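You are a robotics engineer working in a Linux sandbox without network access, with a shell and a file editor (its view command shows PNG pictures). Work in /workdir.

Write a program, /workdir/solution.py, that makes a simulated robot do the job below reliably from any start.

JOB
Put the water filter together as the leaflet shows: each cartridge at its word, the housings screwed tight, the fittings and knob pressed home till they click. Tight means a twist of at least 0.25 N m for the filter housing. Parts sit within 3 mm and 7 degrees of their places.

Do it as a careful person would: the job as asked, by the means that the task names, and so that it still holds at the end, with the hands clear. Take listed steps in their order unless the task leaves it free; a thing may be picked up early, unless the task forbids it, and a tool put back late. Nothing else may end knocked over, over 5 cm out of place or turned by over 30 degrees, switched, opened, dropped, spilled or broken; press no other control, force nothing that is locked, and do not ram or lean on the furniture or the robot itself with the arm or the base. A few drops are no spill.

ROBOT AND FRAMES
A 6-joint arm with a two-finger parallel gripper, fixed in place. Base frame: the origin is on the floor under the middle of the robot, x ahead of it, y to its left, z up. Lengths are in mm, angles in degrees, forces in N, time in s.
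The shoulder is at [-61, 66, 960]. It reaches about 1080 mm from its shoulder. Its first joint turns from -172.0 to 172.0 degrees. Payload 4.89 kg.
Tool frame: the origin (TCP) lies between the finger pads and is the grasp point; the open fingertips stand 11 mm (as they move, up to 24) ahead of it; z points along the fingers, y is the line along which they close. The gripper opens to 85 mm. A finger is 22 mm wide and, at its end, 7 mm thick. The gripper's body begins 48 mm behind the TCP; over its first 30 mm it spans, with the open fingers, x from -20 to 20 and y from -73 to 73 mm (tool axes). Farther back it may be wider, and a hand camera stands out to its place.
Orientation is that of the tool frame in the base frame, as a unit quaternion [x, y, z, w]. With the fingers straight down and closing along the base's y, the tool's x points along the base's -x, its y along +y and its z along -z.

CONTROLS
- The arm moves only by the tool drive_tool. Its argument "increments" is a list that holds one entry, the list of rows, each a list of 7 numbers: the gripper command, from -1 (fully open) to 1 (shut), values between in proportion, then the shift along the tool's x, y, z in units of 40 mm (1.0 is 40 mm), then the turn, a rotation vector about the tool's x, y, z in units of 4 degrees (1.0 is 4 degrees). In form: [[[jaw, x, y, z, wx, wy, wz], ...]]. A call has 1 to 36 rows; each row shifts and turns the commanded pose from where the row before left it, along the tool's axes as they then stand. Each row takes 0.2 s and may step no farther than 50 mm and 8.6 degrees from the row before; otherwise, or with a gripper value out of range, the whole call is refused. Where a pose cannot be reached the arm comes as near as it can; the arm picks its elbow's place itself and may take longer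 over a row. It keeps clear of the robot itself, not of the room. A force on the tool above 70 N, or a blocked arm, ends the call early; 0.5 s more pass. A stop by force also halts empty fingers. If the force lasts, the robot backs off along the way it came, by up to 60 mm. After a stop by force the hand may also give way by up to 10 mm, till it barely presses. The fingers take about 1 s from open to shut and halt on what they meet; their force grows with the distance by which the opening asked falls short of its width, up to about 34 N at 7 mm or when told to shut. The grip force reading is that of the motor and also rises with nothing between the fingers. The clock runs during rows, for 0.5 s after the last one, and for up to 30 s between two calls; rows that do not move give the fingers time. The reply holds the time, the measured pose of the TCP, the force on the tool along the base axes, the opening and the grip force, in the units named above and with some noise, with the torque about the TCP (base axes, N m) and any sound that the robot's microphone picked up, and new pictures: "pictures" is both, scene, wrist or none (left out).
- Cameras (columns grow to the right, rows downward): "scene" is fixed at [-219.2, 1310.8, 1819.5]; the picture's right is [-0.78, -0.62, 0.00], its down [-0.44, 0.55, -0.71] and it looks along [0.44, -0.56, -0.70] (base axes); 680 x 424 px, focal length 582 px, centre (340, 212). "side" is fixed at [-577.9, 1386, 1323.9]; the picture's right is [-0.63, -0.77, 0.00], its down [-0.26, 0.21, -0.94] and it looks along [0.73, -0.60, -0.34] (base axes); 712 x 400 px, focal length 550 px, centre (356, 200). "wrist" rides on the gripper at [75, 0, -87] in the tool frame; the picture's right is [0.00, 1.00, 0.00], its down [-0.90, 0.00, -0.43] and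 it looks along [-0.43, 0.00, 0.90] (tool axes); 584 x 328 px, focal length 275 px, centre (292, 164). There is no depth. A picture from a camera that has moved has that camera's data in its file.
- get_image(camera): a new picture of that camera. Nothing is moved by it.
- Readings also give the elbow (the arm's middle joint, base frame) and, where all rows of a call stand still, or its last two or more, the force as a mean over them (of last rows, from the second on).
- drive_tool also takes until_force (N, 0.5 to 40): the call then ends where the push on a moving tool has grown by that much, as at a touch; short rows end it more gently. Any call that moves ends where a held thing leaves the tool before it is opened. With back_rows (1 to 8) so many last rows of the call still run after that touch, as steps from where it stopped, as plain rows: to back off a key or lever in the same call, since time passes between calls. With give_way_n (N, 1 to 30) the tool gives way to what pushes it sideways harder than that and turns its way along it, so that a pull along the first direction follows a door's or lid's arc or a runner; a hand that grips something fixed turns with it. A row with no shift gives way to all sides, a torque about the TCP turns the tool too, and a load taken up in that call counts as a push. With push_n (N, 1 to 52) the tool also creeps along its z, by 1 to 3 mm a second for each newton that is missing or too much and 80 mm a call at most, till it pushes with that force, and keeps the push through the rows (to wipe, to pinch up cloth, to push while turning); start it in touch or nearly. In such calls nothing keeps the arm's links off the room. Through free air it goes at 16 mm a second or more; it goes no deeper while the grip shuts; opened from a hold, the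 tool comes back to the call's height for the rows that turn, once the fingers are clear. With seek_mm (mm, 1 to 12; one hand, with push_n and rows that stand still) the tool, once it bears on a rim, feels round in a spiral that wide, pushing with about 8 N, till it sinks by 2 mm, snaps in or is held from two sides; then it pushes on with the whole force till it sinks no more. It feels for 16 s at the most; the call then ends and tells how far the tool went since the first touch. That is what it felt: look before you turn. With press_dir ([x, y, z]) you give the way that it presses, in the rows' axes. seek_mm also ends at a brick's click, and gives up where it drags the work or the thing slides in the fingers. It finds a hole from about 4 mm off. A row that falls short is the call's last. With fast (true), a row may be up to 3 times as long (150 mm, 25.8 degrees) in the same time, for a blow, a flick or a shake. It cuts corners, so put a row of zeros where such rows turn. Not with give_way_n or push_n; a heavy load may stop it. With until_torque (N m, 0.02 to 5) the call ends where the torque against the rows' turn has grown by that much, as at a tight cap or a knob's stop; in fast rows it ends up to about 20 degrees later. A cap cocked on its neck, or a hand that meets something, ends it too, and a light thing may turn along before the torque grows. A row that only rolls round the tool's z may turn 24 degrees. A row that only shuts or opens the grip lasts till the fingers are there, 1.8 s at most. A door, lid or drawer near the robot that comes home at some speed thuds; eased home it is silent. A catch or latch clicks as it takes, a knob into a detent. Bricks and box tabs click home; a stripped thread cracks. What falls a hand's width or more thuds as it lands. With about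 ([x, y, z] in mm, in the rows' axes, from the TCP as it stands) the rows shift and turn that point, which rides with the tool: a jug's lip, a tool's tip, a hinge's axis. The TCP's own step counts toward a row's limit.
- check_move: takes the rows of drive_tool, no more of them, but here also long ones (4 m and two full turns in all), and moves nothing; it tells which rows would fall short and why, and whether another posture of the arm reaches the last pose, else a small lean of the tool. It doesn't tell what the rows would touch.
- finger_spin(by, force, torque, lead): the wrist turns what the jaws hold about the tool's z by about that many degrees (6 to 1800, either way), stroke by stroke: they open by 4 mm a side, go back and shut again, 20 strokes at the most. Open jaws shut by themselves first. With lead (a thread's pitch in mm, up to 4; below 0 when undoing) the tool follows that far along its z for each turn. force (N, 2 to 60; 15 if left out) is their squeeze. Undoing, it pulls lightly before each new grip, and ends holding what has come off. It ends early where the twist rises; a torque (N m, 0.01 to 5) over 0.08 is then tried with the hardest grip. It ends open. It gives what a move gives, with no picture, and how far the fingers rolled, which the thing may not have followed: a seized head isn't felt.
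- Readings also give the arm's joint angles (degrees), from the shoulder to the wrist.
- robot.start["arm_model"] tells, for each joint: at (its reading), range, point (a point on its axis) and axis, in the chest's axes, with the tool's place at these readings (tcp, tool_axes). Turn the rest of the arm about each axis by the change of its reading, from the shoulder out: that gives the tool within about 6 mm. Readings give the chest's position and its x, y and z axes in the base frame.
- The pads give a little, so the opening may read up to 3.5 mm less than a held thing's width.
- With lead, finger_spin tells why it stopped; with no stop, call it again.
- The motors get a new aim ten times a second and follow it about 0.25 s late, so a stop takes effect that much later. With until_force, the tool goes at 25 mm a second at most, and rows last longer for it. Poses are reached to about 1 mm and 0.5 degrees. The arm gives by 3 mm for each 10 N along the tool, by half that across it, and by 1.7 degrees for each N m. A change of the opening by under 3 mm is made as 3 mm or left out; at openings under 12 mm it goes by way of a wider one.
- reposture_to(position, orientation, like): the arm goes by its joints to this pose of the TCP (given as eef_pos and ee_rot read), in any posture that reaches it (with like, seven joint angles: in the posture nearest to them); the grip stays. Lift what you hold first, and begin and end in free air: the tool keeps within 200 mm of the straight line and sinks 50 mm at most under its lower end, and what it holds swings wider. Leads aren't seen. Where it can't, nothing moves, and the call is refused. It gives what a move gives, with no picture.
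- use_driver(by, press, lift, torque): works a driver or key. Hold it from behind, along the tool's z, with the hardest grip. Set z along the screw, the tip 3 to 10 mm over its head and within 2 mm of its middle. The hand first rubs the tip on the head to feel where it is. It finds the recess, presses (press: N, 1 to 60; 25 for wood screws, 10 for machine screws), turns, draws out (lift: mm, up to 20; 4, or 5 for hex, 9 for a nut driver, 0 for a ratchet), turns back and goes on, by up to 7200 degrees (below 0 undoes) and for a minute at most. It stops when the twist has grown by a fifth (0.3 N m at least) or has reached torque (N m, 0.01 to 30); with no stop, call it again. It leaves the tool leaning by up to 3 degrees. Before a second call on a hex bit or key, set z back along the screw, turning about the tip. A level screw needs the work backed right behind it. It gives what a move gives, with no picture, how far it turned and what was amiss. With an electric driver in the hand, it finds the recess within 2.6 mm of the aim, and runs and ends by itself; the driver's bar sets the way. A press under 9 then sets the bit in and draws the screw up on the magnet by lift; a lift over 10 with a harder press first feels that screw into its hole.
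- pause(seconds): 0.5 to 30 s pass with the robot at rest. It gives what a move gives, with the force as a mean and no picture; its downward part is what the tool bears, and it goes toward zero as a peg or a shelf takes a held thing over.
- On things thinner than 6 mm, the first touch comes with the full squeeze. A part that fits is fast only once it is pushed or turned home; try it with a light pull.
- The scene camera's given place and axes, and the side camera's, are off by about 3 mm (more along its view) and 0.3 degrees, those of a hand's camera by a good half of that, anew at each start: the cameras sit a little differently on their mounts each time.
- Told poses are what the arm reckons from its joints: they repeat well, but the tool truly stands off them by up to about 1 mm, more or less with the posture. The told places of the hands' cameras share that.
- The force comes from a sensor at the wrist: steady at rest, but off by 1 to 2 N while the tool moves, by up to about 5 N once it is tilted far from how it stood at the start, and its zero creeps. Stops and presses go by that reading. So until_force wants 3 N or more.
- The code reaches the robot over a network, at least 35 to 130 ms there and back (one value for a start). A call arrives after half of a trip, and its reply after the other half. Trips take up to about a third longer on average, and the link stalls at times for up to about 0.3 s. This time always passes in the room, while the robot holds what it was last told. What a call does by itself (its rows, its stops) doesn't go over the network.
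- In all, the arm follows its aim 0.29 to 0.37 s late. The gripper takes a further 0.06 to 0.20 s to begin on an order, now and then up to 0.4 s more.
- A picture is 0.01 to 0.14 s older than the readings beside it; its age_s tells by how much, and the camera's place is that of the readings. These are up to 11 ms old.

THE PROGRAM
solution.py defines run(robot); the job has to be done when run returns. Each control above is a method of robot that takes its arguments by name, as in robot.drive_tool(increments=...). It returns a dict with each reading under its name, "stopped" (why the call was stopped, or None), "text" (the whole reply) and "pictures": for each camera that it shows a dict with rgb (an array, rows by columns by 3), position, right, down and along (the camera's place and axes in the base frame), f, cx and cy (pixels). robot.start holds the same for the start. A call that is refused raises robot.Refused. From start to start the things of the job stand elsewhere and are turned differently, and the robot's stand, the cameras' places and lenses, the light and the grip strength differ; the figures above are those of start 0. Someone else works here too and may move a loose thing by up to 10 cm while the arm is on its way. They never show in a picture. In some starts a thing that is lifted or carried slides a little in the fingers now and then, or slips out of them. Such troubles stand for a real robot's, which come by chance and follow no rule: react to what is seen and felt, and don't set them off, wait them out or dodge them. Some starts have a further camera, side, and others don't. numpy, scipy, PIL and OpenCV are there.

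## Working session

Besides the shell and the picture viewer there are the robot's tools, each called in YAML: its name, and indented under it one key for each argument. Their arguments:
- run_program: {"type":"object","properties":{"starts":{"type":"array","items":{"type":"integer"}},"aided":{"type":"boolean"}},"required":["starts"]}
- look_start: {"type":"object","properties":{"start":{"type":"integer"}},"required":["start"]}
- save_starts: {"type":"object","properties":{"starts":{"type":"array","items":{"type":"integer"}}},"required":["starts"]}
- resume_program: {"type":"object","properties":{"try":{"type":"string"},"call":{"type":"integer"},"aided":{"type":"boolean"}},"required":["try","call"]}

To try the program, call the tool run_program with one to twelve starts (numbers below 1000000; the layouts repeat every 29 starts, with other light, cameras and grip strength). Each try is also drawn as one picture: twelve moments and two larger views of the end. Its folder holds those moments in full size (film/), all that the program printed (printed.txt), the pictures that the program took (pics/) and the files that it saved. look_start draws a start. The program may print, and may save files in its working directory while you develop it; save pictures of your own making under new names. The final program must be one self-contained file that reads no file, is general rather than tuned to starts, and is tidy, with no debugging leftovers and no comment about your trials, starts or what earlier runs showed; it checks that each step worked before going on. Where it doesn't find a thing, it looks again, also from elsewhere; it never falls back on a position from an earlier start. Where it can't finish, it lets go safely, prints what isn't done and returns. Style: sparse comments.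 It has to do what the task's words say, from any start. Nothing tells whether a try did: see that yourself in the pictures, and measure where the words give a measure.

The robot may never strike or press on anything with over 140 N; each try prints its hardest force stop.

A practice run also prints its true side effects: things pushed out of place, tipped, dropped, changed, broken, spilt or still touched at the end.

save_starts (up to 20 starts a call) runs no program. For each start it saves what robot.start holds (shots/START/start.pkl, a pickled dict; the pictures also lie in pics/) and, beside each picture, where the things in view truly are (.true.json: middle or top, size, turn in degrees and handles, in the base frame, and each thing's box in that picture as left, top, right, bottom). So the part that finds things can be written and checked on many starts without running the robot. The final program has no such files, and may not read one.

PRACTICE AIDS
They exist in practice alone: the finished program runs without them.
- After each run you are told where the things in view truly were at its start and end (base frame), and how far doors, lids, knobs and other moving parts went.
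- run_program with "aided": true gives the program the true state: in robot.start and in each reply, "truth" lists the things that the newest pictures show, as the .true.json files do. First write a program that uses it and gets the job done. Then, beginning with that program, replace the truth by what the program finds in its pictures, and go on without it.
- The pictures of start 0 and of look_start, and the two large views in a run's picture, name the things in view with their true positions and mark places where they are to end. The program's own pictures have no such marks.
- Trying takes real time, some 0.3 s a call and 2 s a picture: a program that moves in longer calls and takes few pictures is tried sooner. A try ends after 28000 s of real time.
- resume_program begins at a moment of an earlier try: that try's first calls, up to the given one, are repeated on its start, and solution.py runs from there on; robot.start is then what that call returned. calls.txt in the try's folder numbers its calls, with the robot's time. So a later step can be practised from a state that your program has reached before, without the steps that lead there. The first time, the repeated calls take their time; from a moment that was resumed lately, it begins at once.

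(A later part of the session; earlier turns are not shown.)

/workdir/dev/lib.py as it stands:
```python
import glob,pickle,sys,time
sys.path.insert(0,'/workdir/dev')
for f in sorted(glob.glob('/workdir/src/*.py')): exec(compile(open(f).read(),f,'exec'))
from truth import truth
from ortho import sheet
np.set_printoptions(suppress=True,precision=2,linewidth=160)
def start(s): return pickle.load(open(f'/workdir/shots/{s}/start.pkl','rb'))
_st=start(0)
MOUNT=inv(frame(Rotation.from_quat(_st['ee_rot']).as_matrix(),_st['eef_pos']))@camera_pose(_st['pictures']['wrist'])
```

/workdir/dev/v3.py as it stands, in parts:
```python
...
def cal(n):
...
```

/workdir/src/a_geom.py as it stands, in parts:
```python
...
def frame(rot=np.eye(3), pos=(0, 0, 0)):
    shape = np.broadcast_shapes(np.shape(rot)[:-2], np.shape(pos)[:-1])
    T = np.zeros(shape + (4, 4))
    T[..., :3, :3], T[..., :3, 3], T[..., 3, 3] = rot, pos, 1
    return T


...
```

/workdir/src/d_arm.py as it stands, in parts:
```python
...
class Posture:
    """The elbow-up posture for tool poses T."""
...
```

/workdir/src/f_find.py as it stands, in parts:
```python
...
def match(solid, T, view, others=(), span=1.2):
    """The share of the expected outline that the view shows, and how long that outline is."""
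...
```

View /workdir/dev/m1.png

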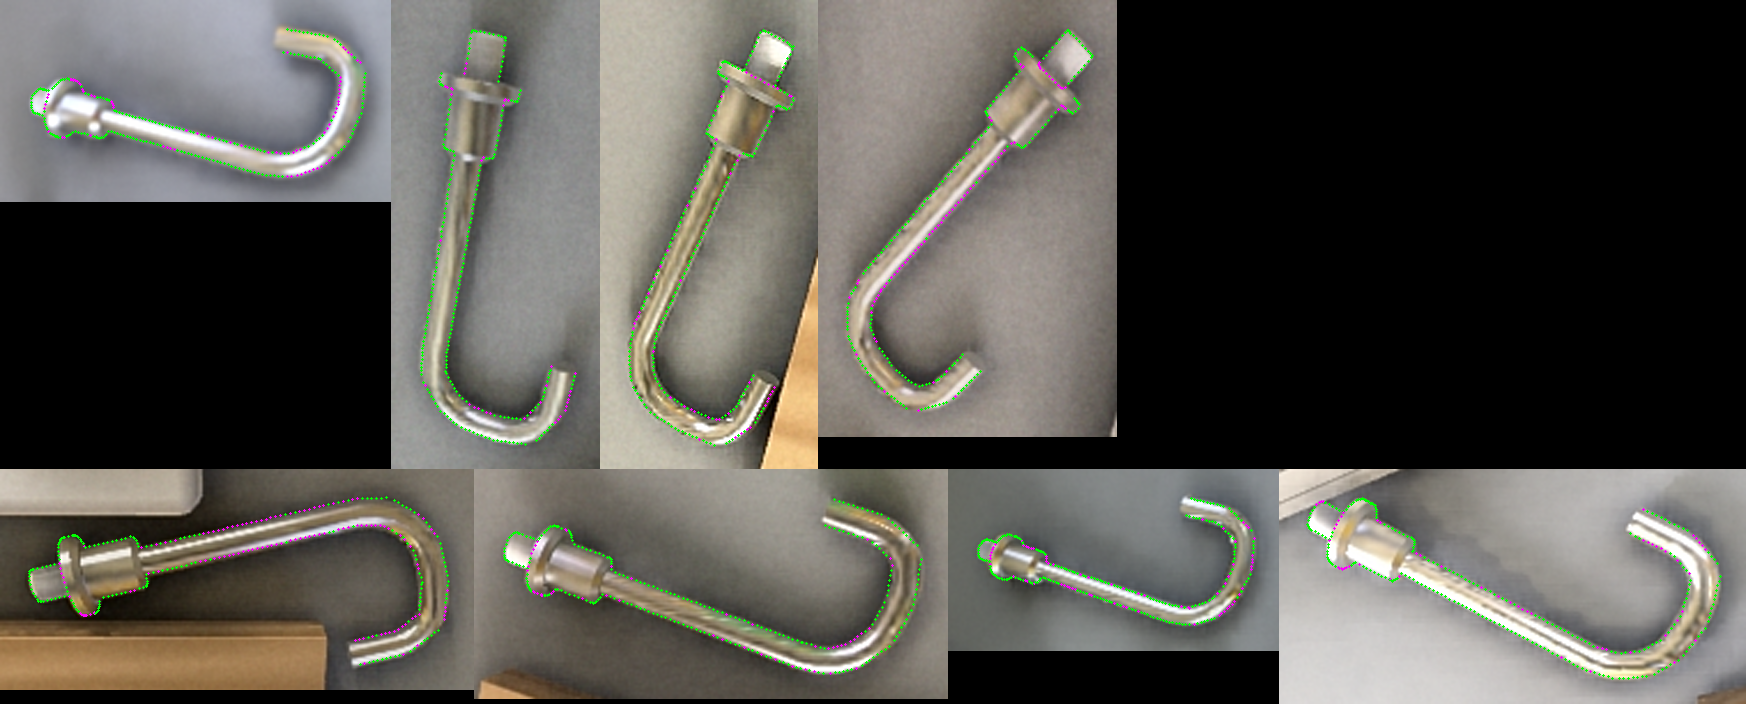

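```bash
cd /workdir && cat > dev/t4.py <<'EOF'
from v3 import *
d,V,B,E=cal(33)
print([(j['range'],j['at']) for j in d['start']['arm_model']['joints']] if 'joints' in d['start']['arm_model'] else d['start']['arm_model'])
for l,v in zip(d['log'],V):
    h=[t['centre'] for t in (l.get('truth') or []) if t['name']=='filter housing' and t['tilt']==0]
    print(l['tag'],l['t'],l['pose'][:3,3].round(),h,[round(match(HOUSING.solid,frame(pos=(*c,740)),v,span=2)[0],2) for c in ((410,723),(439,658))],np.round(l['j']),Posture(l['pose']).angles.round())
EOF
python3 dev/t4.py | head -16; grep -n "snap\|pop" runs/01[1-4]_start0/printed.txt | head -20
```

```text
{'at': [51.83, -11.21, 0.0, 111.17, 100.04, 90.05, 51.83], 'range': [[-170.0, 170.0], [-95.0, 112.0], [0.0, 0.0], [2.0, 164.0], [-66.0, 273.0], [-170.0, 170.0], [-175.0, 175.0]], 'point': [[60.0, 0.0, 0.0], [-48.5, 85.3, 0.0], [-48.5, 85.3, 0.0], [3.4, -60.6, 416.9], [242.0, 242.9, 349.1], [142.2, 321.4, 349.1], [204.1, 400.1, 249.2]], 'axis': [[0.0, 0.0, 1.0], [-0.7862, 0.618, 0.0], [0.0, 0.0, 0.0], [-0.7862, 0.618, 0.0], [0.7862, -0.618, 0.0], [-0.618, -0.7862, -0.0013], [0.0015, 0.0005, -1.0]], 'slides': [False, False, False, False, False, False, False], 'tcp': [204.4, 400.1, 107.2], 'tool_axes': [[-1.0, 0.0, -0.0015], [0.0, 1.0, 0.0005], [0.0015, 0.0005, -1.0]]}
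(420, 150) 4.5 [ 529.   -1. 1004.] [] [0, 0] [-12.   1.   0. 109. 106.  98. -10.] [-13.   4.  -8.  10.]
(420, -70) 6.1 [ 370.  -26. 1004.] [] [0, 0] [-24. -15.   0. 121.  89.  97. -23.] [-24.  17.  -7.  23.]
(240, -80) 7.6 [ 366.  155. 1004.] [] [0, 0] [  3. -11.   0. 117.  88.  89.   3.] [ 3. 19.  1. -3.]
(240, 170) 9.1 [ 546.  146. 1006.] [] [0, 0] [  1.   5.   0. 105. 106.  90.   1.] [ 1.  4.  0. -1.]
(60, 170) 10.7 [ 563.  291. 1005.] [] [0.0, 0.0] [ 13.  14.   0.  95. 104.  82.  11.] [ 13.   4.   8. -11.]
(60, -80) 12.6 [ 372.  334. 1004.] [] [0.84, 0.0] [ 26.   4.   0. 105.  92.  82.  24.] [ 26.  16.   8. -24.]
(-110, -70) 14.1 [ 389.  504. 1003.] [] [0.7, 0.02] [39. 22.  0. 82. 90. 79. 38.] [ 39.  15.  11. -38.]
(-110, 150) 15.6 [ 540.  495. 1006.] [] [0.45, 0.0] [34. 29.  0. 73. 99. 88. 34.] [ 34.   3.   2. -34.]
(-290, 130) 17.0 [ 562.  617. 1001.] [] [0.72, 0.0] [36. 42.  0. 53. 94. 74. 33.] [ 36.   2.  16. -33.]
(-290, -60) 18.5 [ 407.  684. 1004.] [] [0.77, 0.0] [49. 45.  0. 45. 78. 76. 47.] [ 49.  12.  14. -47.]
filter housing 20.1 [436. 693. 924.] [[410.0, 723.0, 789.0]] [0.78, 0.0] [ 47.  42.   0.  66. 109.  73.  44.] [ 47.  -1.  17. -44.]
filter housing 21.4 [539. 713. 905.] [[410.0, 723.0, 789.0]] [0.4, 0.0] [ 44.  53.   0.  50. 107.  78.  56.] [ 44.  -4.  12. -56.]
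filter housing 23.0 [400. 676. 887.] [[439.0, 658.0, 789.0]] [0.0, 0.76] [44. 46.  0. 65. 96. 60. 55.] [ 44.  15.  30. -55.]
pressure gauge 24.9 [542. 491. 895.] [[439.0, 658.0, 789.0]] [0, 0] [ 36.  29.   0.  96. 137.  93.  47.] [ 36. -12.  -3. -47.]
link tube 26.3 [534. 382. 866.] [[439.0, 658.0, 789.0]] [0, 0] [ 27.  23.   0. 112. 147.  92.  39.] [ 27. -13.  -2. -39.]
runs/013_start0/printed.txt:59:wz -2.5 [372.2 459.  797.5] [-6.9, -10.7, 41.9] [0.57, 0.15, 0.1] 25.9 ['heard: snap']
runs/013_start0/printed.txt:60:wz 17.5 [372.3 459.4 797.9] [-0.8, -1.0, 3.7] [0.09, -0.03, 0.01] 25.9 ['heard: pop']
runs/013_start0/printed.txt:106:wz -2.5 [375.1 658.1 819.6] [-2.2, -3.4, 22.7] [-0.12, 0.01, 0.03] 0.0 ['heard: snap']
runs/014_start0/printed.txt:71:wz -2.5 [372.2 459.5 810.6] [-2.5, -2.5, 13.3] [-0.01, 0.03, 0.02] 0.0 ['heard: snap']
runs/014_start0/printed.txt:105:wz -2.5 [357.5 678.5 808.7] [0.3, -4.4, 17.1] [-0.25, -0.24, -0.12] 33.3 ['heard: snap']
runs/014_start0/printed.txt:107:wz 2 [357.8 678.6 811.9] [0.5, 1.1, -0.7] [-0.19, -0.02, -0.06] 33.3 ['heard: pop']
```

```bash
cd /workdir && ls -la . src dev && cat src/a_geom.py src/b_hand.py
```

```text
.:
total 72
drwxr-xr-x  8 agent agent  4096 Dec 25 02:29 .
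drwxr-xr-x 22 root  root   4096 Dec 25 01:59 ..
drwxr-xr-x  2 agent agent  4096 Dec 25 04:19 dev
drwxr-xr-x  2 agent agent  4096 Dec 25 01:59 pics
drwxr-xr-x 41 agent agent  4096 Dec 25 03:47 runs
drwxr-xr-x 42 agent agent  4096 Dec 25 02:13 shots
-rw-r--r--  1 agent agent 39327 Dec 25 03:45 solution.py
drwxr-xr-x  2 agent agent  4096 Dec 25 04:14 src
drwxr-xr-x  3 agent agent  4096 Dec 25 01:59 start0

dev:
total 2176
drwxr-xr-x 2 agent agent    4096 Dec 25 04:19 .
drwxr-xr-x 8 agent agent    4096 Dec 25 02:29 ..
-rw-r--r-- 1 agent agent     958 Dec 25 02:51 cal0.pkl
-rw-r--r-- 1 agent agent    2915 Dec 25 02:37 core0.py
-rw-r--r-- 1 agent agent    1887 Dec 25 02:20 e1.py
-rw-r--r-- 1 agent agent    1600 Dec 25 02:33 e2.py
-rw-r--r-- 1 agent agent     762 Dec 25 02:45 e2h.py
-rw-r--r-- 1 agent agent    1090 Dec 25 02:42 e3.py
-rw-r--r-- 1 agent agent    1325 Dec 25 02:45 e4.py
-rw-r--r-- 1 agent agent    1435 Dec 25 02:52 e5.py
-rw-r--r-- 1 agent agent     737 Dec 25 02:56 e6.py
-rw-r--r-- 1 agent agent     702 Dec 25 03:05 e7.py
-rw-r--r-- 1 agent agent    1769 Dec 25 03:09 e8.py
-rw-r--r-- 1 agent agent    1397 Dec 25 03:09 e8h.py
-rw-r--r-- 1 agent agent    2508 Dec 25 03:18 e9.py
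-rw-r--r-- 1 agent agent     689 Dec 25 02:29 grip_overlay.py
-rw-r--r-- 1 agent agent     466 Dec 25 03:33 lib.py
-rw-r--r-- 1 agent agent     883 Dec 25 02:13 lst.py
-rw-r--r-- 1 agent agent 1016094 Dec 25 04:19 m1.png
-rw-r--r-- 1 agent agent 1050751 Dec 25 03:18 m2.png
-rw-r--r-- 1 agent agent     760 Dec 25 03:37 mock0.py
-rw-r--r-- 1 agent agent     563 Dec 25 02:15 mont.py
-rw-r--r-- 1 agent agent    1196 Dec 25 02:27 ortho.py
-rw-r--r-- 1 agent agent     971 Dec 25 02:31 s1.py
-rw-r--r-- 1 agent agent    4967 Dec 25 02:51 s2.py
-rw-r--r-- 1 agent agent    1316 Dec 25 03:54 s3.py
-rw-r--r-- 1 agent agent     575 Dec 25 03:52 s4.py
-rw-r--r-- 1 agent agent     467 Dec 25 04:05 s5.py
-rw-r--r-- 1 agent agent    1129 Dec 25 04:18 s6.py
-rw-r--r-- 1 agent agent    2445 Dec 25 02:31 shape.py
-rw-r--r-- 1 agent agent    2637 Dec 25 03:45 sv.py
-rw-r--r-- 1 agent agent     551 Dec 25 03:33 t1.py
-rw-r--r-- 1 agent agent    2144 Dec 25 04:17 t2.py
-rw-r--r-- 1 agent agent     313 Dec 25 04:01 t3.py
-rw-r--r-- 1 agent agent     501 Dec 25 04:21 t4.py
-rw-r--r-- 1 agent agent     259 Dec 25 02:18 truth.py
-rw-r--r-- 1 agent agent     732 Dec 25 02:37 v1.py
-rw-r--r-- 1 agent agent     223 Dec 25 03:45 v2.py
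-rw-r--r-- 1 agent agent    1890 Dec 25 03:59 v3.py

src:
total 76
drwxr-xr-x 2 agent agent  4096 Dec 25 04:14 .
drwxr-xr-x 8 agent agent  4096 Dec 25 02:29 ..
-rw-r--r-- 1 agent agent  8980 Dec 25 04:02 a_geom.py
-rw-r--r-- 1 agent agent  1820 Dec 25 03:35 b_hand.py
-rw-r--r-- 1 agent agent 11697 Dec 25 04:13 c_view.py
-rw-r--r-- 1 agent agent  6323 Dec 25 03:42 d_arm.py
-rw-r--r-- 1 agent agent  4415 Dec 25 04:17 e_parts.py
-rw-r--r-- 1 agent agent 13364 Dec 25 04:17 f_find.py
-rw-r--r-- 1 agent agent  6945 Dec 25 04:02 g_space.py
import functools
import itertools

import cv2
import numpy as np
from scipy import ndimage
from scipy.spatial.transform import Rotation

X, Y, Z = np.eye(3)


# ---------------------------------------------------------------- geometry

def unit(v):
    v = np.asarray(v, float)
    return v / np.maximum(np.linalg.norm(v, axis=-1, keepdims=True), 1e-9)


def turn(axis, degrees):
    return Rotation.from_rotvec(np.multiply.outer(np.radians(degrees), axis)).as_matrix()


def frame(rot=np.eye(3), pos=(0, 0, 0)):
    shape = np.broadcast_shapes(np.shape(rot)[:-2], np.shape(pos)[:-1])
    T = np.zeros(shape + (4, 4))
    T[..., :3, :3], T[..., :3, 3], T[..., 3, 3] = rot, pos, 1
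    return T


def shift(*pos):
    return frame(pos=np.ravel(pos))


def spin(degrees):
    return frame(turn(Z, degrees))


def inv(T):
    return np.linalg.inv(T)


def apply(T, points):
    points = np.asarray(points, float)
    if points.ndim == 1:
        return T[..., :3, :3] @ points + T[..., :3, 3]
    return points @ np.swapaxes(T[..., :3, :3], -1, -2) + T[..., None, :3, 3]


def angle(a, b):
    return np.degrees(np.arccos(np.clip(np.sum(unit(a) * unit(b), -1), -1, 1)))


def apart(A, B):
    """The angle between the orientations of two poses."""
    return np.degrees(np.arccos(np.clip((np.sum(A[..., :3, :3] * B[..., :3, :3], (-1, -2)) - 1) / 2, -1, 1)))


def heading(v):
    return np.degrees(np.arctan2(v[..., 1], v[..., 0]))


def wrap(degrees):
    return (degrees + 180) % 360 - 180


def nudge(T, step, pivot):
    """T shifted by step[:3] and turned by step[3:] (radians) about pivot."""
    R = Rotation.from_rotvec(step[3:]).as_matrix()
    return frame(R, pivot + step[:3] - R @ pivot) @ T


def swing(a, b):
    """The smallest rotation that takes direction a to direction b."""
    return turn(unit(np.cross(a, b)), angle(a, b))


def across(axis):
    u = unit(np.cross(axis, X if abs(axis[0]) < .8 else Y))
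    return u, np.cross(axis, u)


# ---------------------------------------------------------------- solid models

TONES = ['none', 'hand', 'red', 'green', 'blue', 'orange', 'wood', 'white', 'black',
         'grey', 'metal', 'glass', 'paper', 'hole']
TONE = {name: i for i, name in enumerate(TONES)}


def rod(a, b, r, tone, bore=0, ends=True):
    return [('rod', np.array(a, float), np.array(b, float), r, bore, TONE[tone], ends)]


def post(z0, z1, r, tone, bore=0, at=(0, 0)):
    return rod((*at, z0), (*at, z1), r, tone, bore)


def pipe(path, r, tone):
    path = np.array(path, float)
    return [p for a, b in zip(path, path[1:])
            for p in rod(a - .1 * r * unit(b - a), b + .1 * r * unit(b - a), r, tone, ends=False)]


def bend(x, z, r, start, stop, n=4):
    a = np.radians(np.linspace(start, stop, n + 1))
    return [(x + r * np.cos(t), 0, z + r * np.sin(t)) for t in a]


def box(low, high, tone, T=np.eye(4), edges=True):
    low, high = np.array(low, float), np.array(high, float)
    return [('box', T @ shift((low + high) / 2), np.abs(high - low) / 2, TONE[tone], edges)]


class Solid:
    """A union of rods and boxes, with its possible outline and points on its surface."""

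    def __init__(self, pieces, pitch=2.5):
        self.pieces, self.pitch = pieces, pitch
        rods = [p[1:] for p in pieces if p[0] == 'rod']
        boxes = [p[1:] for p in pieces if p[0] == 'box']
        self.a, self.b = (np.array([r[i] for r in rods]).reshape(-1, 3) for i in (0, 1))
        self.r, self.bore = (np.array([r[i] for r in rods], float) for i in (2, 3))
        self.length = np.linalg.norm(self.b - self.a, axis=1)
        self.axis = unit(self.b - self.a)
        self.to_box = inv(np.array([b[0] for b in boxes]).reshape(-1, 4, 4))
        self.half = np.array([b[1] for b in boxes]).reshape(-1, 3)
        self.tone = np.array([r[4] for r in rods] + [b[2] for b in boxes] + [0])
        lines = []
        for k, (a, b, r, bore, _, ends) in enumerate(rods):
            u, v = across(self.axis[k])
            n = int(self.length[k] / pitch) + 1
            for side, t in itertools.product((-r, r), (np.arange(n) + .5) / n):
                lines.append((*(a + t * (b - a)), *self.axis[k], side, k))
            for end, radius in itertools.product((a, b) if ends else (), (r, bore) if bore else (r,)):
                for t in np.linspace(0, 2 * np.pi, int(2 * np.pi * radius / pitch) + 4, endpoint=False):
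                    lines.append((*(end + radius * (u * np.cos(t) + v * np.sin(t))),
                                  *(v * np.cos(t) - u * np.sin(t)), 0, k))
        for k, (T, half, _, edges) in enumerate(boxes):
            for i, s, t in itertools.product(range(3) if edges else (), (-1, 1), (-1, 1)):
                n = int(half[i] / pitch / 1.5) + 1
                for w in (np.arange(n) + .5) / n * 2 - 1:
                    lines.append((*apply(T, np.roll([w, s, t], i) * half), *T[:3, i], 0, len(rods) + k))
        lines = np.array(lines).reshape(-1, 8)
        self.spots, self.runs, self.limb = lines[:, :3], lines[:, 3:6], lines[:, 6]
        self.owner = lines[:, 7].astype(int)
        self.skins = {}

    def outline(self, eye):
        """Points that may lie on an outline as seen from eye."""
        ray = self.spots - eye
        ray -= self.runs * np.sum(ray * self.runs, 1, keepdims=True)
        sine = np.clip(np.abs(self.limb) / np.maximum(np.linalg.norm(ray, axis=1), 1e-6), 0, 1)
        ray = unit(ray)
        return (self.spots + np.cross(self.runs, ray) * (self.limb * np.sqrt(1 - sine ** 2))[:, None]
                - ray * (np.abs(self.limb) * sine)[:, None])

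    def cast(self, eye, rays):
        """For each unit ray from eye: how far it goes and which piece it hits (-1 for none)."""
        hits = []
        with np.errstate(all='ignore'):
            if len(self.r):
                o = eye - self.a
                oz, dz = np.sum(o * self.axis, 1), rays @ self.axis.T + 1e-9
                qa, qb, qc = np.maximum(1 - dz ** 2, 1e-9), rays @ o.T - oz * dz, np.sum(o * o, 1) - oz ** 2
                outer = np.sqrt(qb ** 2 - qa * (qc - self.r ** 2))
                inner = np.sqrt(qb ** 2 - qa * (qc - self.bore ** 2))
                s0, s1 = -oz / dz, (self.length - oz) / dz
                near = np.maximum((-qb - outer) / qa, np.minimum(s0, s1))
                far = np.minimum((-qb + outer) / qa, np.maximum(s0, s1))
                hollow = ((-qb - inner) / qa < near) & (near < (-qb + inner) / qa)
                near = np.where(hollow, (-qb + inner) / qa, near)
                hits.append(np.where((near < far) & (near > 0), near, np.inf))
            if len(self.half):
                o = apply(self.to_box, eye)
                d = np.einsum('kij,nj->nki', self.to_box[:, :3, :3], rays) + 1e-12
                s0, s1 = (-self.half - o) / d, (self.half - o) / d
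                near, far = np.minimum(s0, s1).max(2), np.maximum(s0, s1).min(2)
                hits.append(np.where((near < far) & (near > 0), near, np.inf))
        hits = np.hstack(hits)
        depth = hits.min(1)
        return depth, np.where(np.isfinite(depth), hits.argmin(1), -1)

    def distance(self, points):
        """Signed distance of points from the solid; bores count as filled."""
        out = []
        if len(self.r):
            d = points[..., None, :] - self.a
            along = np.sum(d * self.axis, -1)
            side = np.sqrt(np.maximum(np.sum(d * d, -1) - along ** 2, 0)) - self.r
            out.append(np.stack([side, np.abs(along - self.length / 2) - self.length / 2, side * 0 - 1e3], -1))
        if len(self.half):
            local = np.einsum('kij,...j->...ki', self.to_box[:, :3, :3], points) + self.to_box[:, :3, 3]
            out.append(np.abs(local) - self.half)
        q = np.concatenate(out, -2)
        return (np.linalg.norm(np.maximum(q, 0), axis=-1) + np.minimum(q.max(-1), 0)).min(-1)

    def skin(self, gap):
        """Points on the surface, about gap apart."""
        if gap not in self.skins:
            def steps(a, b):
                return np.linspace(a, b, int(np.ceil(abs(b - a) / gap)) + 1)
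            points = []
            for a, axis, length, r, bore in zip(self.a, self.axis, self.length, self.r, self.bore):
                u, v = across(axis)
                rings = [(z, r) for z in steps(0, length)]
                rings += [(z, s) for z in (0, length) for s in steps(bore, r)[:-1]]
                for z, s in rings:
                    t = np.linspace(0, 2 * np.pi, 4 * int(np.pi * s / gap / 2 + 1), endpoint=False)[:, None]
                    points.append(a + z * axis + s * (u * np.cos(t) + v * np.sin(t)))
            for T, half in zip(inv(self.to_box), self.half):
                for i in range(3):
                    sides = [(-h, h) if i == j else steps(-h, h) for j, h in enumerate(half)]
                    points.append(apply(T, np.stack(np.meshgrid(*sides), -1).reshape(-1, 3)))
            self.skins[gap] = np.unique(np.vstack(points).round(2), axis=0)
        return self.skins[gap]


# ---------------------------------------------------------------- the hand

def tip_reach(width):
    """How far the fingertips stand ahead of the TCP."""
    return np.sqrt(57.5 ** 2 - (width / 2 - 5.5) ** 2) - 33


def bar(a, b, half_x, half_thick):
    a, b = np.array([0., *a]), np.array([0., *b])
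    z = unit(b - a)
    return box((-half_x, -half_thick, 0), (half_x, half_thick, np.linalg.norm(b - a)), 'hand',
               frame(np.column_stack([X, np.cross(z, X), z]), a), edges=False)


@functools.cache
def finger_pieces(width):
    y, z = width / 2, tip_reach(width)
    pieces = []
    for s in (-1, 1):
        pieces += box((-11, s * y, z - 37.5), (11, s * (y + 7.5), z), 'hand')
        pieces += box((-8, s * y, z - 37.5), (8, s * (y + 12), z - 6), 'hand', edges=False)
        pieces += bar((s * (y + 7), z - 36), (s * (y + 7), z - 50), 15, 7)
        pieces += bar((s * (y + 7), z - 44), (s * (y + 25), z - 50), 14, 7)
        pieces += bar((s * (y + 25), z - 44), (s * (57 + width / 9), -62 - width / 4.5), 15, 7)
        pieces += bar((s * (y + 7), z - 44), (s * 13, -75), 19.5, 7)
    return pieces


BODY = Solid(box((-20, -36, -100), (20, 36, -48), 'hand') + post(-200, -88, 39, 'hand')
             + post(-290, -200, 45, 'hand') + box((-55, -19, -120), (-20, 19, -80), 'hand')
             + box((-15, -20, -28), (15, 20, 2), 'hand', frame(turn(Y, -25.5), (75, 0, -87)))
             + box((38, -8, -125), (75, 8, -100), 'hand'), pitch=50)


@functools.cache
def fingers(width):
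    return Solid(finger_pieces(width))


@functools.cache
def hand_points(width):
    """Points on the pads, on the knuckles and on the body."""
    pieces = finger_pieces(width)
    return (Solid(pieces[:2] + pieces[6:8], 50).skin(5.5), Solid(pieces[2:6] + pieces[8:], 50).skin(14),
            BODY.skin(19))
```

```bash
cd /workdir && cat src/c_view.py src/d_arm.py
```

```text
# ---------------------------------------------------------------- pictures

def ramp(x, low, high):
    return np.clip((x - low) / (high - low), 0, 1)


def sample(image, uv):
    uv = np.asarray(uv, np.float32)
    flat = uv.reshape(-1, 2)
    rows = -(-len(flat) // 4096)
    grid = np.zeros((rows * 4096 if rows > 1 else max(len(flat), 1), 2), np.float32)
    grid[:len(flat)] = flat
    out = cv2.remap(image, grid.reshape(max(rows, 1), -1, 2), None, cv2.INTER_LINEAR,
                    borderMode=cv2.BORDER_REPLICATE)
    return out.reshape(len(grid), -1)[:len(flat)].reshape(uv.shape[:-1] + image.shape[2:])


def disc(radius):
    n = int(radius + .5)
    return (np.hypot(*np.mgrid[-n:n + 1, -n:n + 1]) <= radius + .3).astype(np.uint8)


def camera_pose(picture):
    axes = np.column_stack([picture[k] for k in ('right', 'down', 'along')])
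    return frame(Rotation.from_matrix(axes).as_matrix(), picture['position'])


class View:
    """A picture with its camera, its colour classes and, on the wrist, the fingers before it."""

    def __init__(self, picture, mount=None, width=85):
        self.rgb = np.asarray(picture['rgb'])
        self.f, self.middle = picture['f'], np.array([picture['cx'], picture['cy']]) - .5
        self.size = np.array(self.rgb.shape[1::-1])
        self.told = camera_pose(picture)
        self.tool = None if mount is None else self.told @ inv(mount)
        self.fingers = None if mount is None else fingers(round(width))
        self.correct(np.eye(4))
        self.classify()

    def correct(self, error):
        self.error, self.pose = error, self.told @ error
        self.eye, self.R = self.pose[:3, 3], self.pose[:3, :3]

    def classify(self):
        rgb = self.rgb.astype(np.float32)
        smooth = cv2.GaussianBlur(rgb, (0, 0), .7)
        few = smooth[::4, ::4].reshape(-1, 3)
        few = few[(few.max(1) > 55) & (few.max(1) < 245)]
        logs = np.log(few + 1)
        tint = logs - logs.mean(1, keepdims=True)
        cast = np.array([.08, 0, -.08])
        for width in (.15, .1, .06, .06):
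            weight = np.exp(-np.sum((tint - cast) ** 2, 1) / (2 * width ** 2)) + 1e-12
            cast = weight @ tint / weight.sum()
        self.level = float(np.exp(weight @ logs.mean(1) / weight.sum()))
        gain = np.exp(-cast).astype(np.float32)
        balanced = smooth * (gain + (1 - gain) * ramp(smooth.min(2, keepdims=True), 215, 250))
        hue, _, value = cv2.split(cv2.cvtColor(balanced, cv2.COLOR_RGB2HSV))
        sat = (value - balanced.min(2)) / (value + 8)
        light = value / self.level

        def band(middle, half, soft):
            return ramp(np.abs(wrap(hue - middle)), half + soft, half)

        plain = ramp(sat, .42, .27)
        tones = np.ones((len(TONES),) + hue.shape, np.float32)
        tones[TONE['red']] = band(0, 13, 6) * ramp(sat, .3, .5)
        tones[TONE['green']] = band(125, 40, 20) * ramp(sat, .18, .38)
        tones[TONE['blue']] = band(218, 22, 15) * ramp(sat, .22, .42)
        tones[TONE['glass']] = band(218, 30, 20) * ramp(sat, .06, .2)
        tones[TONE['orange']] = band(21, 7, 6) * ramp(sat, .4, .56)
        tones[TONE['wood']] = band(30, 12, 8) * ramp(sat, .17, .3) * ramp(sat, .78, .65)
        tones[TONE['white']] = plain * ramp(light, .35, .65)
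        tones[TONE['grey']] = plain
        tones[TONE['black']] = ramp(light, .85, .55) * ramp(sat, .5, .35)
        tones[TONE['hole']] = tones[TONE['hand']] = ramp(light, 1.1, .7)
        self.tones, self.light, self.pallor = tones, light, balanced.min(2) / self.level
        self.colour = cv2.GaussianBlur(rgb, (0, 0), .55)

    def clear(self):
        """Where the fingers don't hide the bench."""
        uv = np.stack(np.meshgrid(*(np.arange(n // 4) * 4 + 1.5 for n in self.size)), -1)
        clear = np.isinf(self.screened(self.rays(uv.reshape(-1, 2)))).reshape(uv.shape[:2]).astype(np.float32)
        return cv2.resize(cv2.erode(clear, np.ones((3, 3))), tuple(self.size))

    def bare(self):
        """Where the picture shows a wide, even surface."""
        smooth = np.log(cv2.GaussianBlur(self.rgb.astype(np.float32), (0, 0), 1.1) + 25)
        slope = np.hypot(cv2.Sobel(smooth, -1, 1, 0), cv2.Sobel(smooth, -1, 0, 1)).max(2) / 8
        even = (slope < np.clip(3.2 * np.percentile(slope, 30), .012, .025)) & (self.clear > .5)
        _, labels, stats, _ = cv2.connectedComponentsWithStats(
            cv2.morphologyEx(even.astype(np.uint8), cv2.MORPH_OPEN, disc(2.5)), connectivity=4)
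        wide = (stats[labels, cv2.CC_STAT_AREA] > 9000) & (labels > 0)
        return cv2.morphologyEx(wide.astype(np.float32), cv2.MORPH_CLOSE, disc(2))

    def cues(self):
        """For each tone, a map of where it stands out from its surroundings."""
        def relative(image):
            small = cv2.medianBlur(np.clip(image[::2, ::2] * 80, 8, 255).astype(np.uint8), 51)
            return image * 80 / cv2.resize(small, tuple(self.size))
        cues = dict(zip(TONES, self.tones))
        cues['white'] = ramp(relative(self.pallor), 1, 1.25) * cues['grey'] * (1 - self.bare)
        cues['black'] = cues['hole'] = ramp(relative(self.light), .85, .55) * (1 - self.bare)
        floor = cv2.morphologyEx(self.light, cv2.MORPH_OPEN, disc(np.clip(11 * self.f / (self.eye[2] - TABLE), 3, 25)))
        cues['metal'] = ramp(self.light / (floor + .05), 1.03, 1.35) * cues['grey']
        return cues

    def project(self, points):
        p = (np.asarray(points, float) - self.eye) @ self.R
        return self.f * p[..., :2] / np.maximum(p[..., 2:], 1e-3) + self.middle

    def rays(self, uv):
        uv = (np.asarray(uv, float) - self.middle) / self.f
        return unit(np.concatenate([uv, np.ones_like(uv[..., :1])], -1) @ self.R.T)

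    def ground(self, uv, z):
        ray = self.rays(uv)
        return self.eye + ray * ((z - self.eye[2]) / np.minimum(ray[..., 2], -1e-6))[..., None]

    def inside(self, uv, margin=2):
        return np.all((uv >= margin) & (uv <= self.size - 1 - margin), -1)

    def cast(self, solid, T, rays):
        return solid.cast(apply(inv(T), self.eye), rays @ T[:3, :3])

    def screened(self, rays, others=()):
        """How far each ray goes before it meets the fingers or one of the others."""
        depth = np.full(len(rays), np.inf)
        for solid, T in ([(self.fingers, self.tool)] if self.fingers else []) + list(others):
            depth = np.minimum(depth, self.cast(solid, T, rays)[0])
        return depth

    def shows(self, points, others=(), margin=4):
        points = np.asarray(points, float).reshape(-1, 3)
        reach = np.linalg.norm(points - self.eye, axis=1)
        return (self.inside(self.project(points), margin)
                & (self.screened(unit(points - self.eye), others) > reach - 2))

    def tone_at(self, tone, uv):
        """How well the picture at uv (points by places by 2) suits each point's tone."""
        out = np.ones(uv.shape[:-1], np.float32)
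        for t in np.unique(tone[tone > 0]):
            out[tone == t] = sample(self.tones[t], uv[tone == t])
        return out


# ---------------------------------------------------------------- fitting models to pictures

BRIGHTNESS = np.array([{'hand': -2, 'black': -2, 'hole': -2, 'white': 1}.get(t, 0) for t in TONES])
VIVID = np.array([t in ('red', 'green', 'blue', 'orange', 'wood') for t in TONES])


class Outline:
    """The edges that a solid at pose T should show in a view."""

    def __init__(self, view, solid, T, others=()):
        self.view = view
        points = apply(T, solid.outline(apply(inv(T), view.eye)))
        uv = view.project(points)
        index = np.flatnonzero(view.inside(uv, 3))
        points, uv = points[index], uv[index]
        run = view.project(points + .1 * solid.runs[index] @ T[:3, :3].T) - uv
        normal = unit(run[:, ::-1] * [1, -1])
        reach = np.linalg.norm(points - view.eye, axis=1)
        keep = np.linalg.norm(run, axis=1) > .02 * view.f / reach
        rays = view.rays(np.vstack([uv - .3 * normal, uv + .3 * normal, uv - 1.6 * normal, uv + 1.6 * normal]))
        depth, piece = (x.reshape(4, -1) for x in view.cast(solid, T, rays))
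        play = 4 + .8 * np.abs(solid.limb[index])
        mine = (piece[:2] == solid.owner[index]) & (np.abs(depth[:2] - reach) < play)
        flip = mine[1] & ~mine[0]
        tone = solid.tone[piece]
        inner, outer = np.where(flip, tone[3], tone[2]), np.where(flip, tone[2], tone[3])
        keep &= (mine[0] ^ mine[1]) & (tone[0] != tone[1]) & (inner != outer) & (inner > 0)
        keep &= (tone[0] == tone[2]) & (tone[1] == tone[3]) & (inner != TONE['glass'])
        keep &= depth[:2].min(0) > reach - play
        normal[flip] *= -1
        keep = np.flatnonzero(keep)
        rays = view.rays(np.vstack([uv[keep] - 2 * normal[keep], uv[keep] + 2 * normal[keep]]))
        keep = keep[view.screened(rays, others).reshape(2, -1).min(0) > reach[keep]]
        self.index, self.points, self.uv, self.normal = index[keep], points[keep], uv[keep], normal[keep]
        self.inner, self.outer = inner[keep], outer[keep]

    def __len__(self):
        return len(self.index)

    def evidence(self, uv):
        """How much each place (points by places by 2) looks like its edge, and the contrast there."""
        view, n = self.view, self.normal[:, None]
        step = sample(view.colour, uv - .7 * n) - sample(view.colour, uv + .7 * n)
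        contrast = np.sqrt(np.sum(step ** 2, -1)) / view.level
        within, without = uv - 1.7 * n, uv + 1.7 * n
        suits, spills = view.tone_at(self.inner, within), view.tone_at(self.inner, without)
        beyond = view.tone_at(self.outer, without)
        rise = sample(view.light, within) - sample(view.light, without)
        sign = np.sign(BRIGHTNESS[self.inner] - BRIGHTNESS[self.outer])[:, None]
        vivid, vivid_beyond = VIVID[self.inner][:, None], VIVID[self.outer][:, None]
        gate = np.where(vivid, np.clip(suits - spills * (self.outer != TONE['hole'])[:, None], 0, 1),
                        suits * np.where(vivid_beyond | (sign == 0), 1, ramp(sign * rise, -.02, .08)))
        gate = gate * (.3 + .7 * beyond)
        busy = np.isin(self.inner, (TONE['metal'], TONE['paper']))
        if busy.any():
            step = sample(view.colour, without[busy]) - sample(view.colour, uv[busy] + 3.2 * n[busy])
            gate[busy] /= 1 + np.sum(step ** 2, -1) / (.1 * view.level) ** 2
        if TONE['paper'] in self.inner:
            gate *= .3 + .7 * sample(view.bare, uv + 9 * n)
        return gate * contrast ** 2 / (contrast ** 2 + .1 ** 2), contrast

    def search(self, span):
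        """For each point: where along its normal the edge lies, and how sure that is."""
        s = np.arange(-np.ceil(span) - .5, np.ceil(span) + .6, .5)
        strength, contrast = self.evidence(self.uv[:, None] + s[:, None] * self.normal[:, None])
        left, mid, right = contrast[:, :-2], contrast[:, 1:-1], contrast[:, 2:]
        strength = strength[:, 1:-1] * ((mid >= left) & (mid > right))
        k = np.argmax(strength * (mid + .02) ** .25 * np.exp(-.5 * (s[1:-1] / span) ** 2), 1)
        i = np.arange(len(k))
        fine = .25 * (left - right)[i, k] / np.minimum((left - 2 * mid + right)[i, k], -1e-6)
        return s[1:-1][k] + np.clip(fine, -.3, .3), strength[i, k]

    def rates(self):
        """How the edge's place (px) changes as each point moves (mm)."""
        view = self.view
        p = (self.points - view.eye) @ view.R
        g = np.column_stack([self.normal, -np.sum(self.normal * p[:, :2], 1) / p[:, 2]])
        return (g * (view.f / p[:, 2:])) @ view.R.T


# ---------------------------------------------------------------- the arm

HUB = np.array([60., 0, 960])
UPPER_ARM, FOREARM, SIDESTEP, WRIST, HAND = 425, 392, 134, 100, 242
DOWN = np.diag([-1., 1, -1])
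ROW_SHIFT, ROW_TURN = 47, 8.2


class Posture:
    """The elbow-up posture for tool poses T."""

    def __init__(self, T):
        self.T = T
        self.centre = T[..., :3, 3] - HAND * T[..., :3, 2]
        w = self.centre - HUB
        rho = np.maximum(np.hypot(w[..., 0], w[..., 1]), SIDESTEP + 1)
        slew = heading(w) - np.degrees(np.arcsin(SIDESTEP / rho))
        R = turn(Z, slew)
        M = np.swapaxes(R, -1, -2) @ T[..., :3, :3] @ DOWN
        pitch = np.arctan2(M[..., 0, 2], M[..., 2, 2])
        self.angles = np.stack([slew, np.degrees(pitch), -np.degrees(np.arcsin(np.clip(M[..., 1, 2], -1, 1))),
                                np.degrees(np.arctan2(M[..., 1, 0], M[..., 1, 1]))], -1)
        self.out, self.side = R[..., 0], R[..., 1]
        self.run = np.sqrt(rho ** 2 - SIDESTEP ** 2) - WRIST * np.cos(pitch)
        self.rise = w[..., 2] + WRIST * np.sin(pitch)
        self.span = np.hypot(self.run, self.rise)

    def links(self):
        """Points along the forearm, then along the wrist."""
        span = np.clip(self.span, 60, UPPER_ARM + FOREARM)
        lift = np.arctan2(self.rise, self.run) + np.arccos(
            np.clip((UPPER_ARM ** 2 + span ** 2 - FOREARM ** 2) / (2 * UPPER_ARM * span), -1, 1))
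        elbow = HUB + UPPER_ARM * (np.cos(lift)[..., None] * self.out + np.sin(lift)[..., None] * Z)
        end = HUB + self.run[..., None] * self.out + self.rise[..., None] * Z
        knee = end + SIDESTEP * self.side
        points = [elbow + t * (end - elbow) for t in np.linspace(0, 1, 9)]
        points += [end + t * (knee - end) for t in (.33, .66, 1)]
        points += [knee + t * (self.centre - knee) for t in (-.2, .5, 1)]
        return np.stack(points + [self.centre - 20 * self.T[..., :3, 2]], -2)

    def possible(self):
        slew, pitch, yaw, roll = np.moveaxis(self.angles, -1, 0)
        parts = apply(self.T, [(0, 0, 0), (0, 0, -80), (70, 0, -100), (0, 0, -150)])
        gap = np.linalg.norm(parts[..., None, :] - self.links()[..., None, :9, :], axis=-1).min((-1, -2))
        return ((self.span < 808) & (self.span > 190) & (self.run > 140) & (np.abs(slew) < 160) & (gap > 118)
                & (pitch > -100) & (pitch < 85) & (np.abs(yaw) < 68) & (np.abs(roll) < 170))


def orientation(angles):
    slew, pitch, yaw, roll = np.moveaxis(angles, -1, 0)
    return turn(Z, slew) @ turn(Y, pitch) @ turn(X, yaw) @ turn(Z, roll) @ DOWN


def between(A, B, step=ROW_SHIFT, twist=ROW_TURN, back=0):
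    """Poses from after A to B. The point that lies back mm up the tool goes straight, and the
    wrist keeps within its joints' ranges."""
    a, b = Posture(A).angles, Posture(B).angles
    start, end = apply(A, -back * Z), apply(B, -back * Z)
    slight = Rotation.from_matrix(A[:3, :3].T @ B[:3, :3])
    n = 1
    while True:
        t = (np.arange(n + 1) / n)[:, None]
        if slight.magnitude() < .2 and abs(a[3] - b[3]) < 180:
            R = A[:3, :3] @ Rotation.from_rotvec(t * slight.as_rotvec()).as_matrix()
        else:
            R = orientation(a + t * (b - a))
        poses = frame(R, start + t * (end - start) + back * R[..., 2])
        worst = max(apart(poses[:-1], poses[1:]).max() / twist,
                    np.linalg.norm(np.diff(poses[:, :3, 3], axis=0), axis=1).max() / step)
        if worst <= 1:
            return poses[1:]
        n = max(n + 1, int(n * worst))


def moved(T, *way):
    return shift(*way) @ T


class Arm:
    """Drives the tool through poses and keeps track of where it has been told to be."""

    def __init__(self, robot):
        self.robot, self.heard = robot, []
        self.read(robot.start)
        self.aim, self.jaws = self.pose.copy(), min(self.opening, 85)
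        self.mount = inv(self.pose) @ camera_pose(robot.start['pictures']['wrist'])

    def read(self, reply):
        self.reply = reply
        self.pose = frame(Rotation.from_quat(reply['ee_rot']).as_matrix(), reply['eef_pos'])
        self.opening, self.stopped = reply['opening'], reply.get('stopped')
        self.force = np.array(reply.get('mean force', reply['ft_force']), float)
        self.moment = np.array(reply['moment'], float)
        self.heard += [line for line in reply.get('text', '').split('\n') if line.startswith('heard')]

    def follow(self, steps, look=False, loaded=False, **options):
        """Run through steps, each a pose or an opening of the jaws. False if that was cut short."""
        rows, aims, aim = [], [], self.aim
        for step in steps:
            if np.ndim(step):
                delta, aim = inv(aim) @ step, step
            else:
                delta, self.jaws = np.eye(4), float(np.clip(step, 0, 85))
            rows.append([1 - 2 * self.jaws / 85, *(delta[:3, 3] / 40).tolist(),
                         *(Rotation.from_matrix(delta[:3, :3]).as_rotvec(degrees=True) / 4).tolist()])
            aims.append(aim)
        for first in range(0, len(rows), 36):
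            last = min(first + 36, len(rows))
            shown = {'pictures': 'wrist'} if look and last == len(rows) else {}
            self.read(self.robot.drive_tool(increments=[rows[first:last]], **shown, **options))
            self.aim = aims[last - 1]
            off = inv(self.aim) @ self.pose
            lag, twist = off[:3, 3], Rotation.from_matrix(off[:3, :3]).as_rotvec()
            if self.stopped:
                self.aim = self.pose.copy()
                return False
            if loaded:
                continue
            if np.linalg.norm(lag) > 4 or np.linalg.norm(twist) > .05:
                self.aim = self.pose.copy()
                return False
            self.aim = self.aim @ frame(Rotation.from_rotvec(.25 * twist).as_matrix(), .25 * lag)
        return True

    def line(self, T, step=ROW_SHIFT, **options):
        return self.follow(list(between(self.aim, T, step)), **options)

    def grip(self, width, **options):
        return self.follow([width], **options)

    def view(self):
        picture = (self.reply.get('pictures') or {}).get('wrist')
        return View(picture or self.robot.get_image(camera='wrist')['pictures']['wrist'], self.mount, self.opening)
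```

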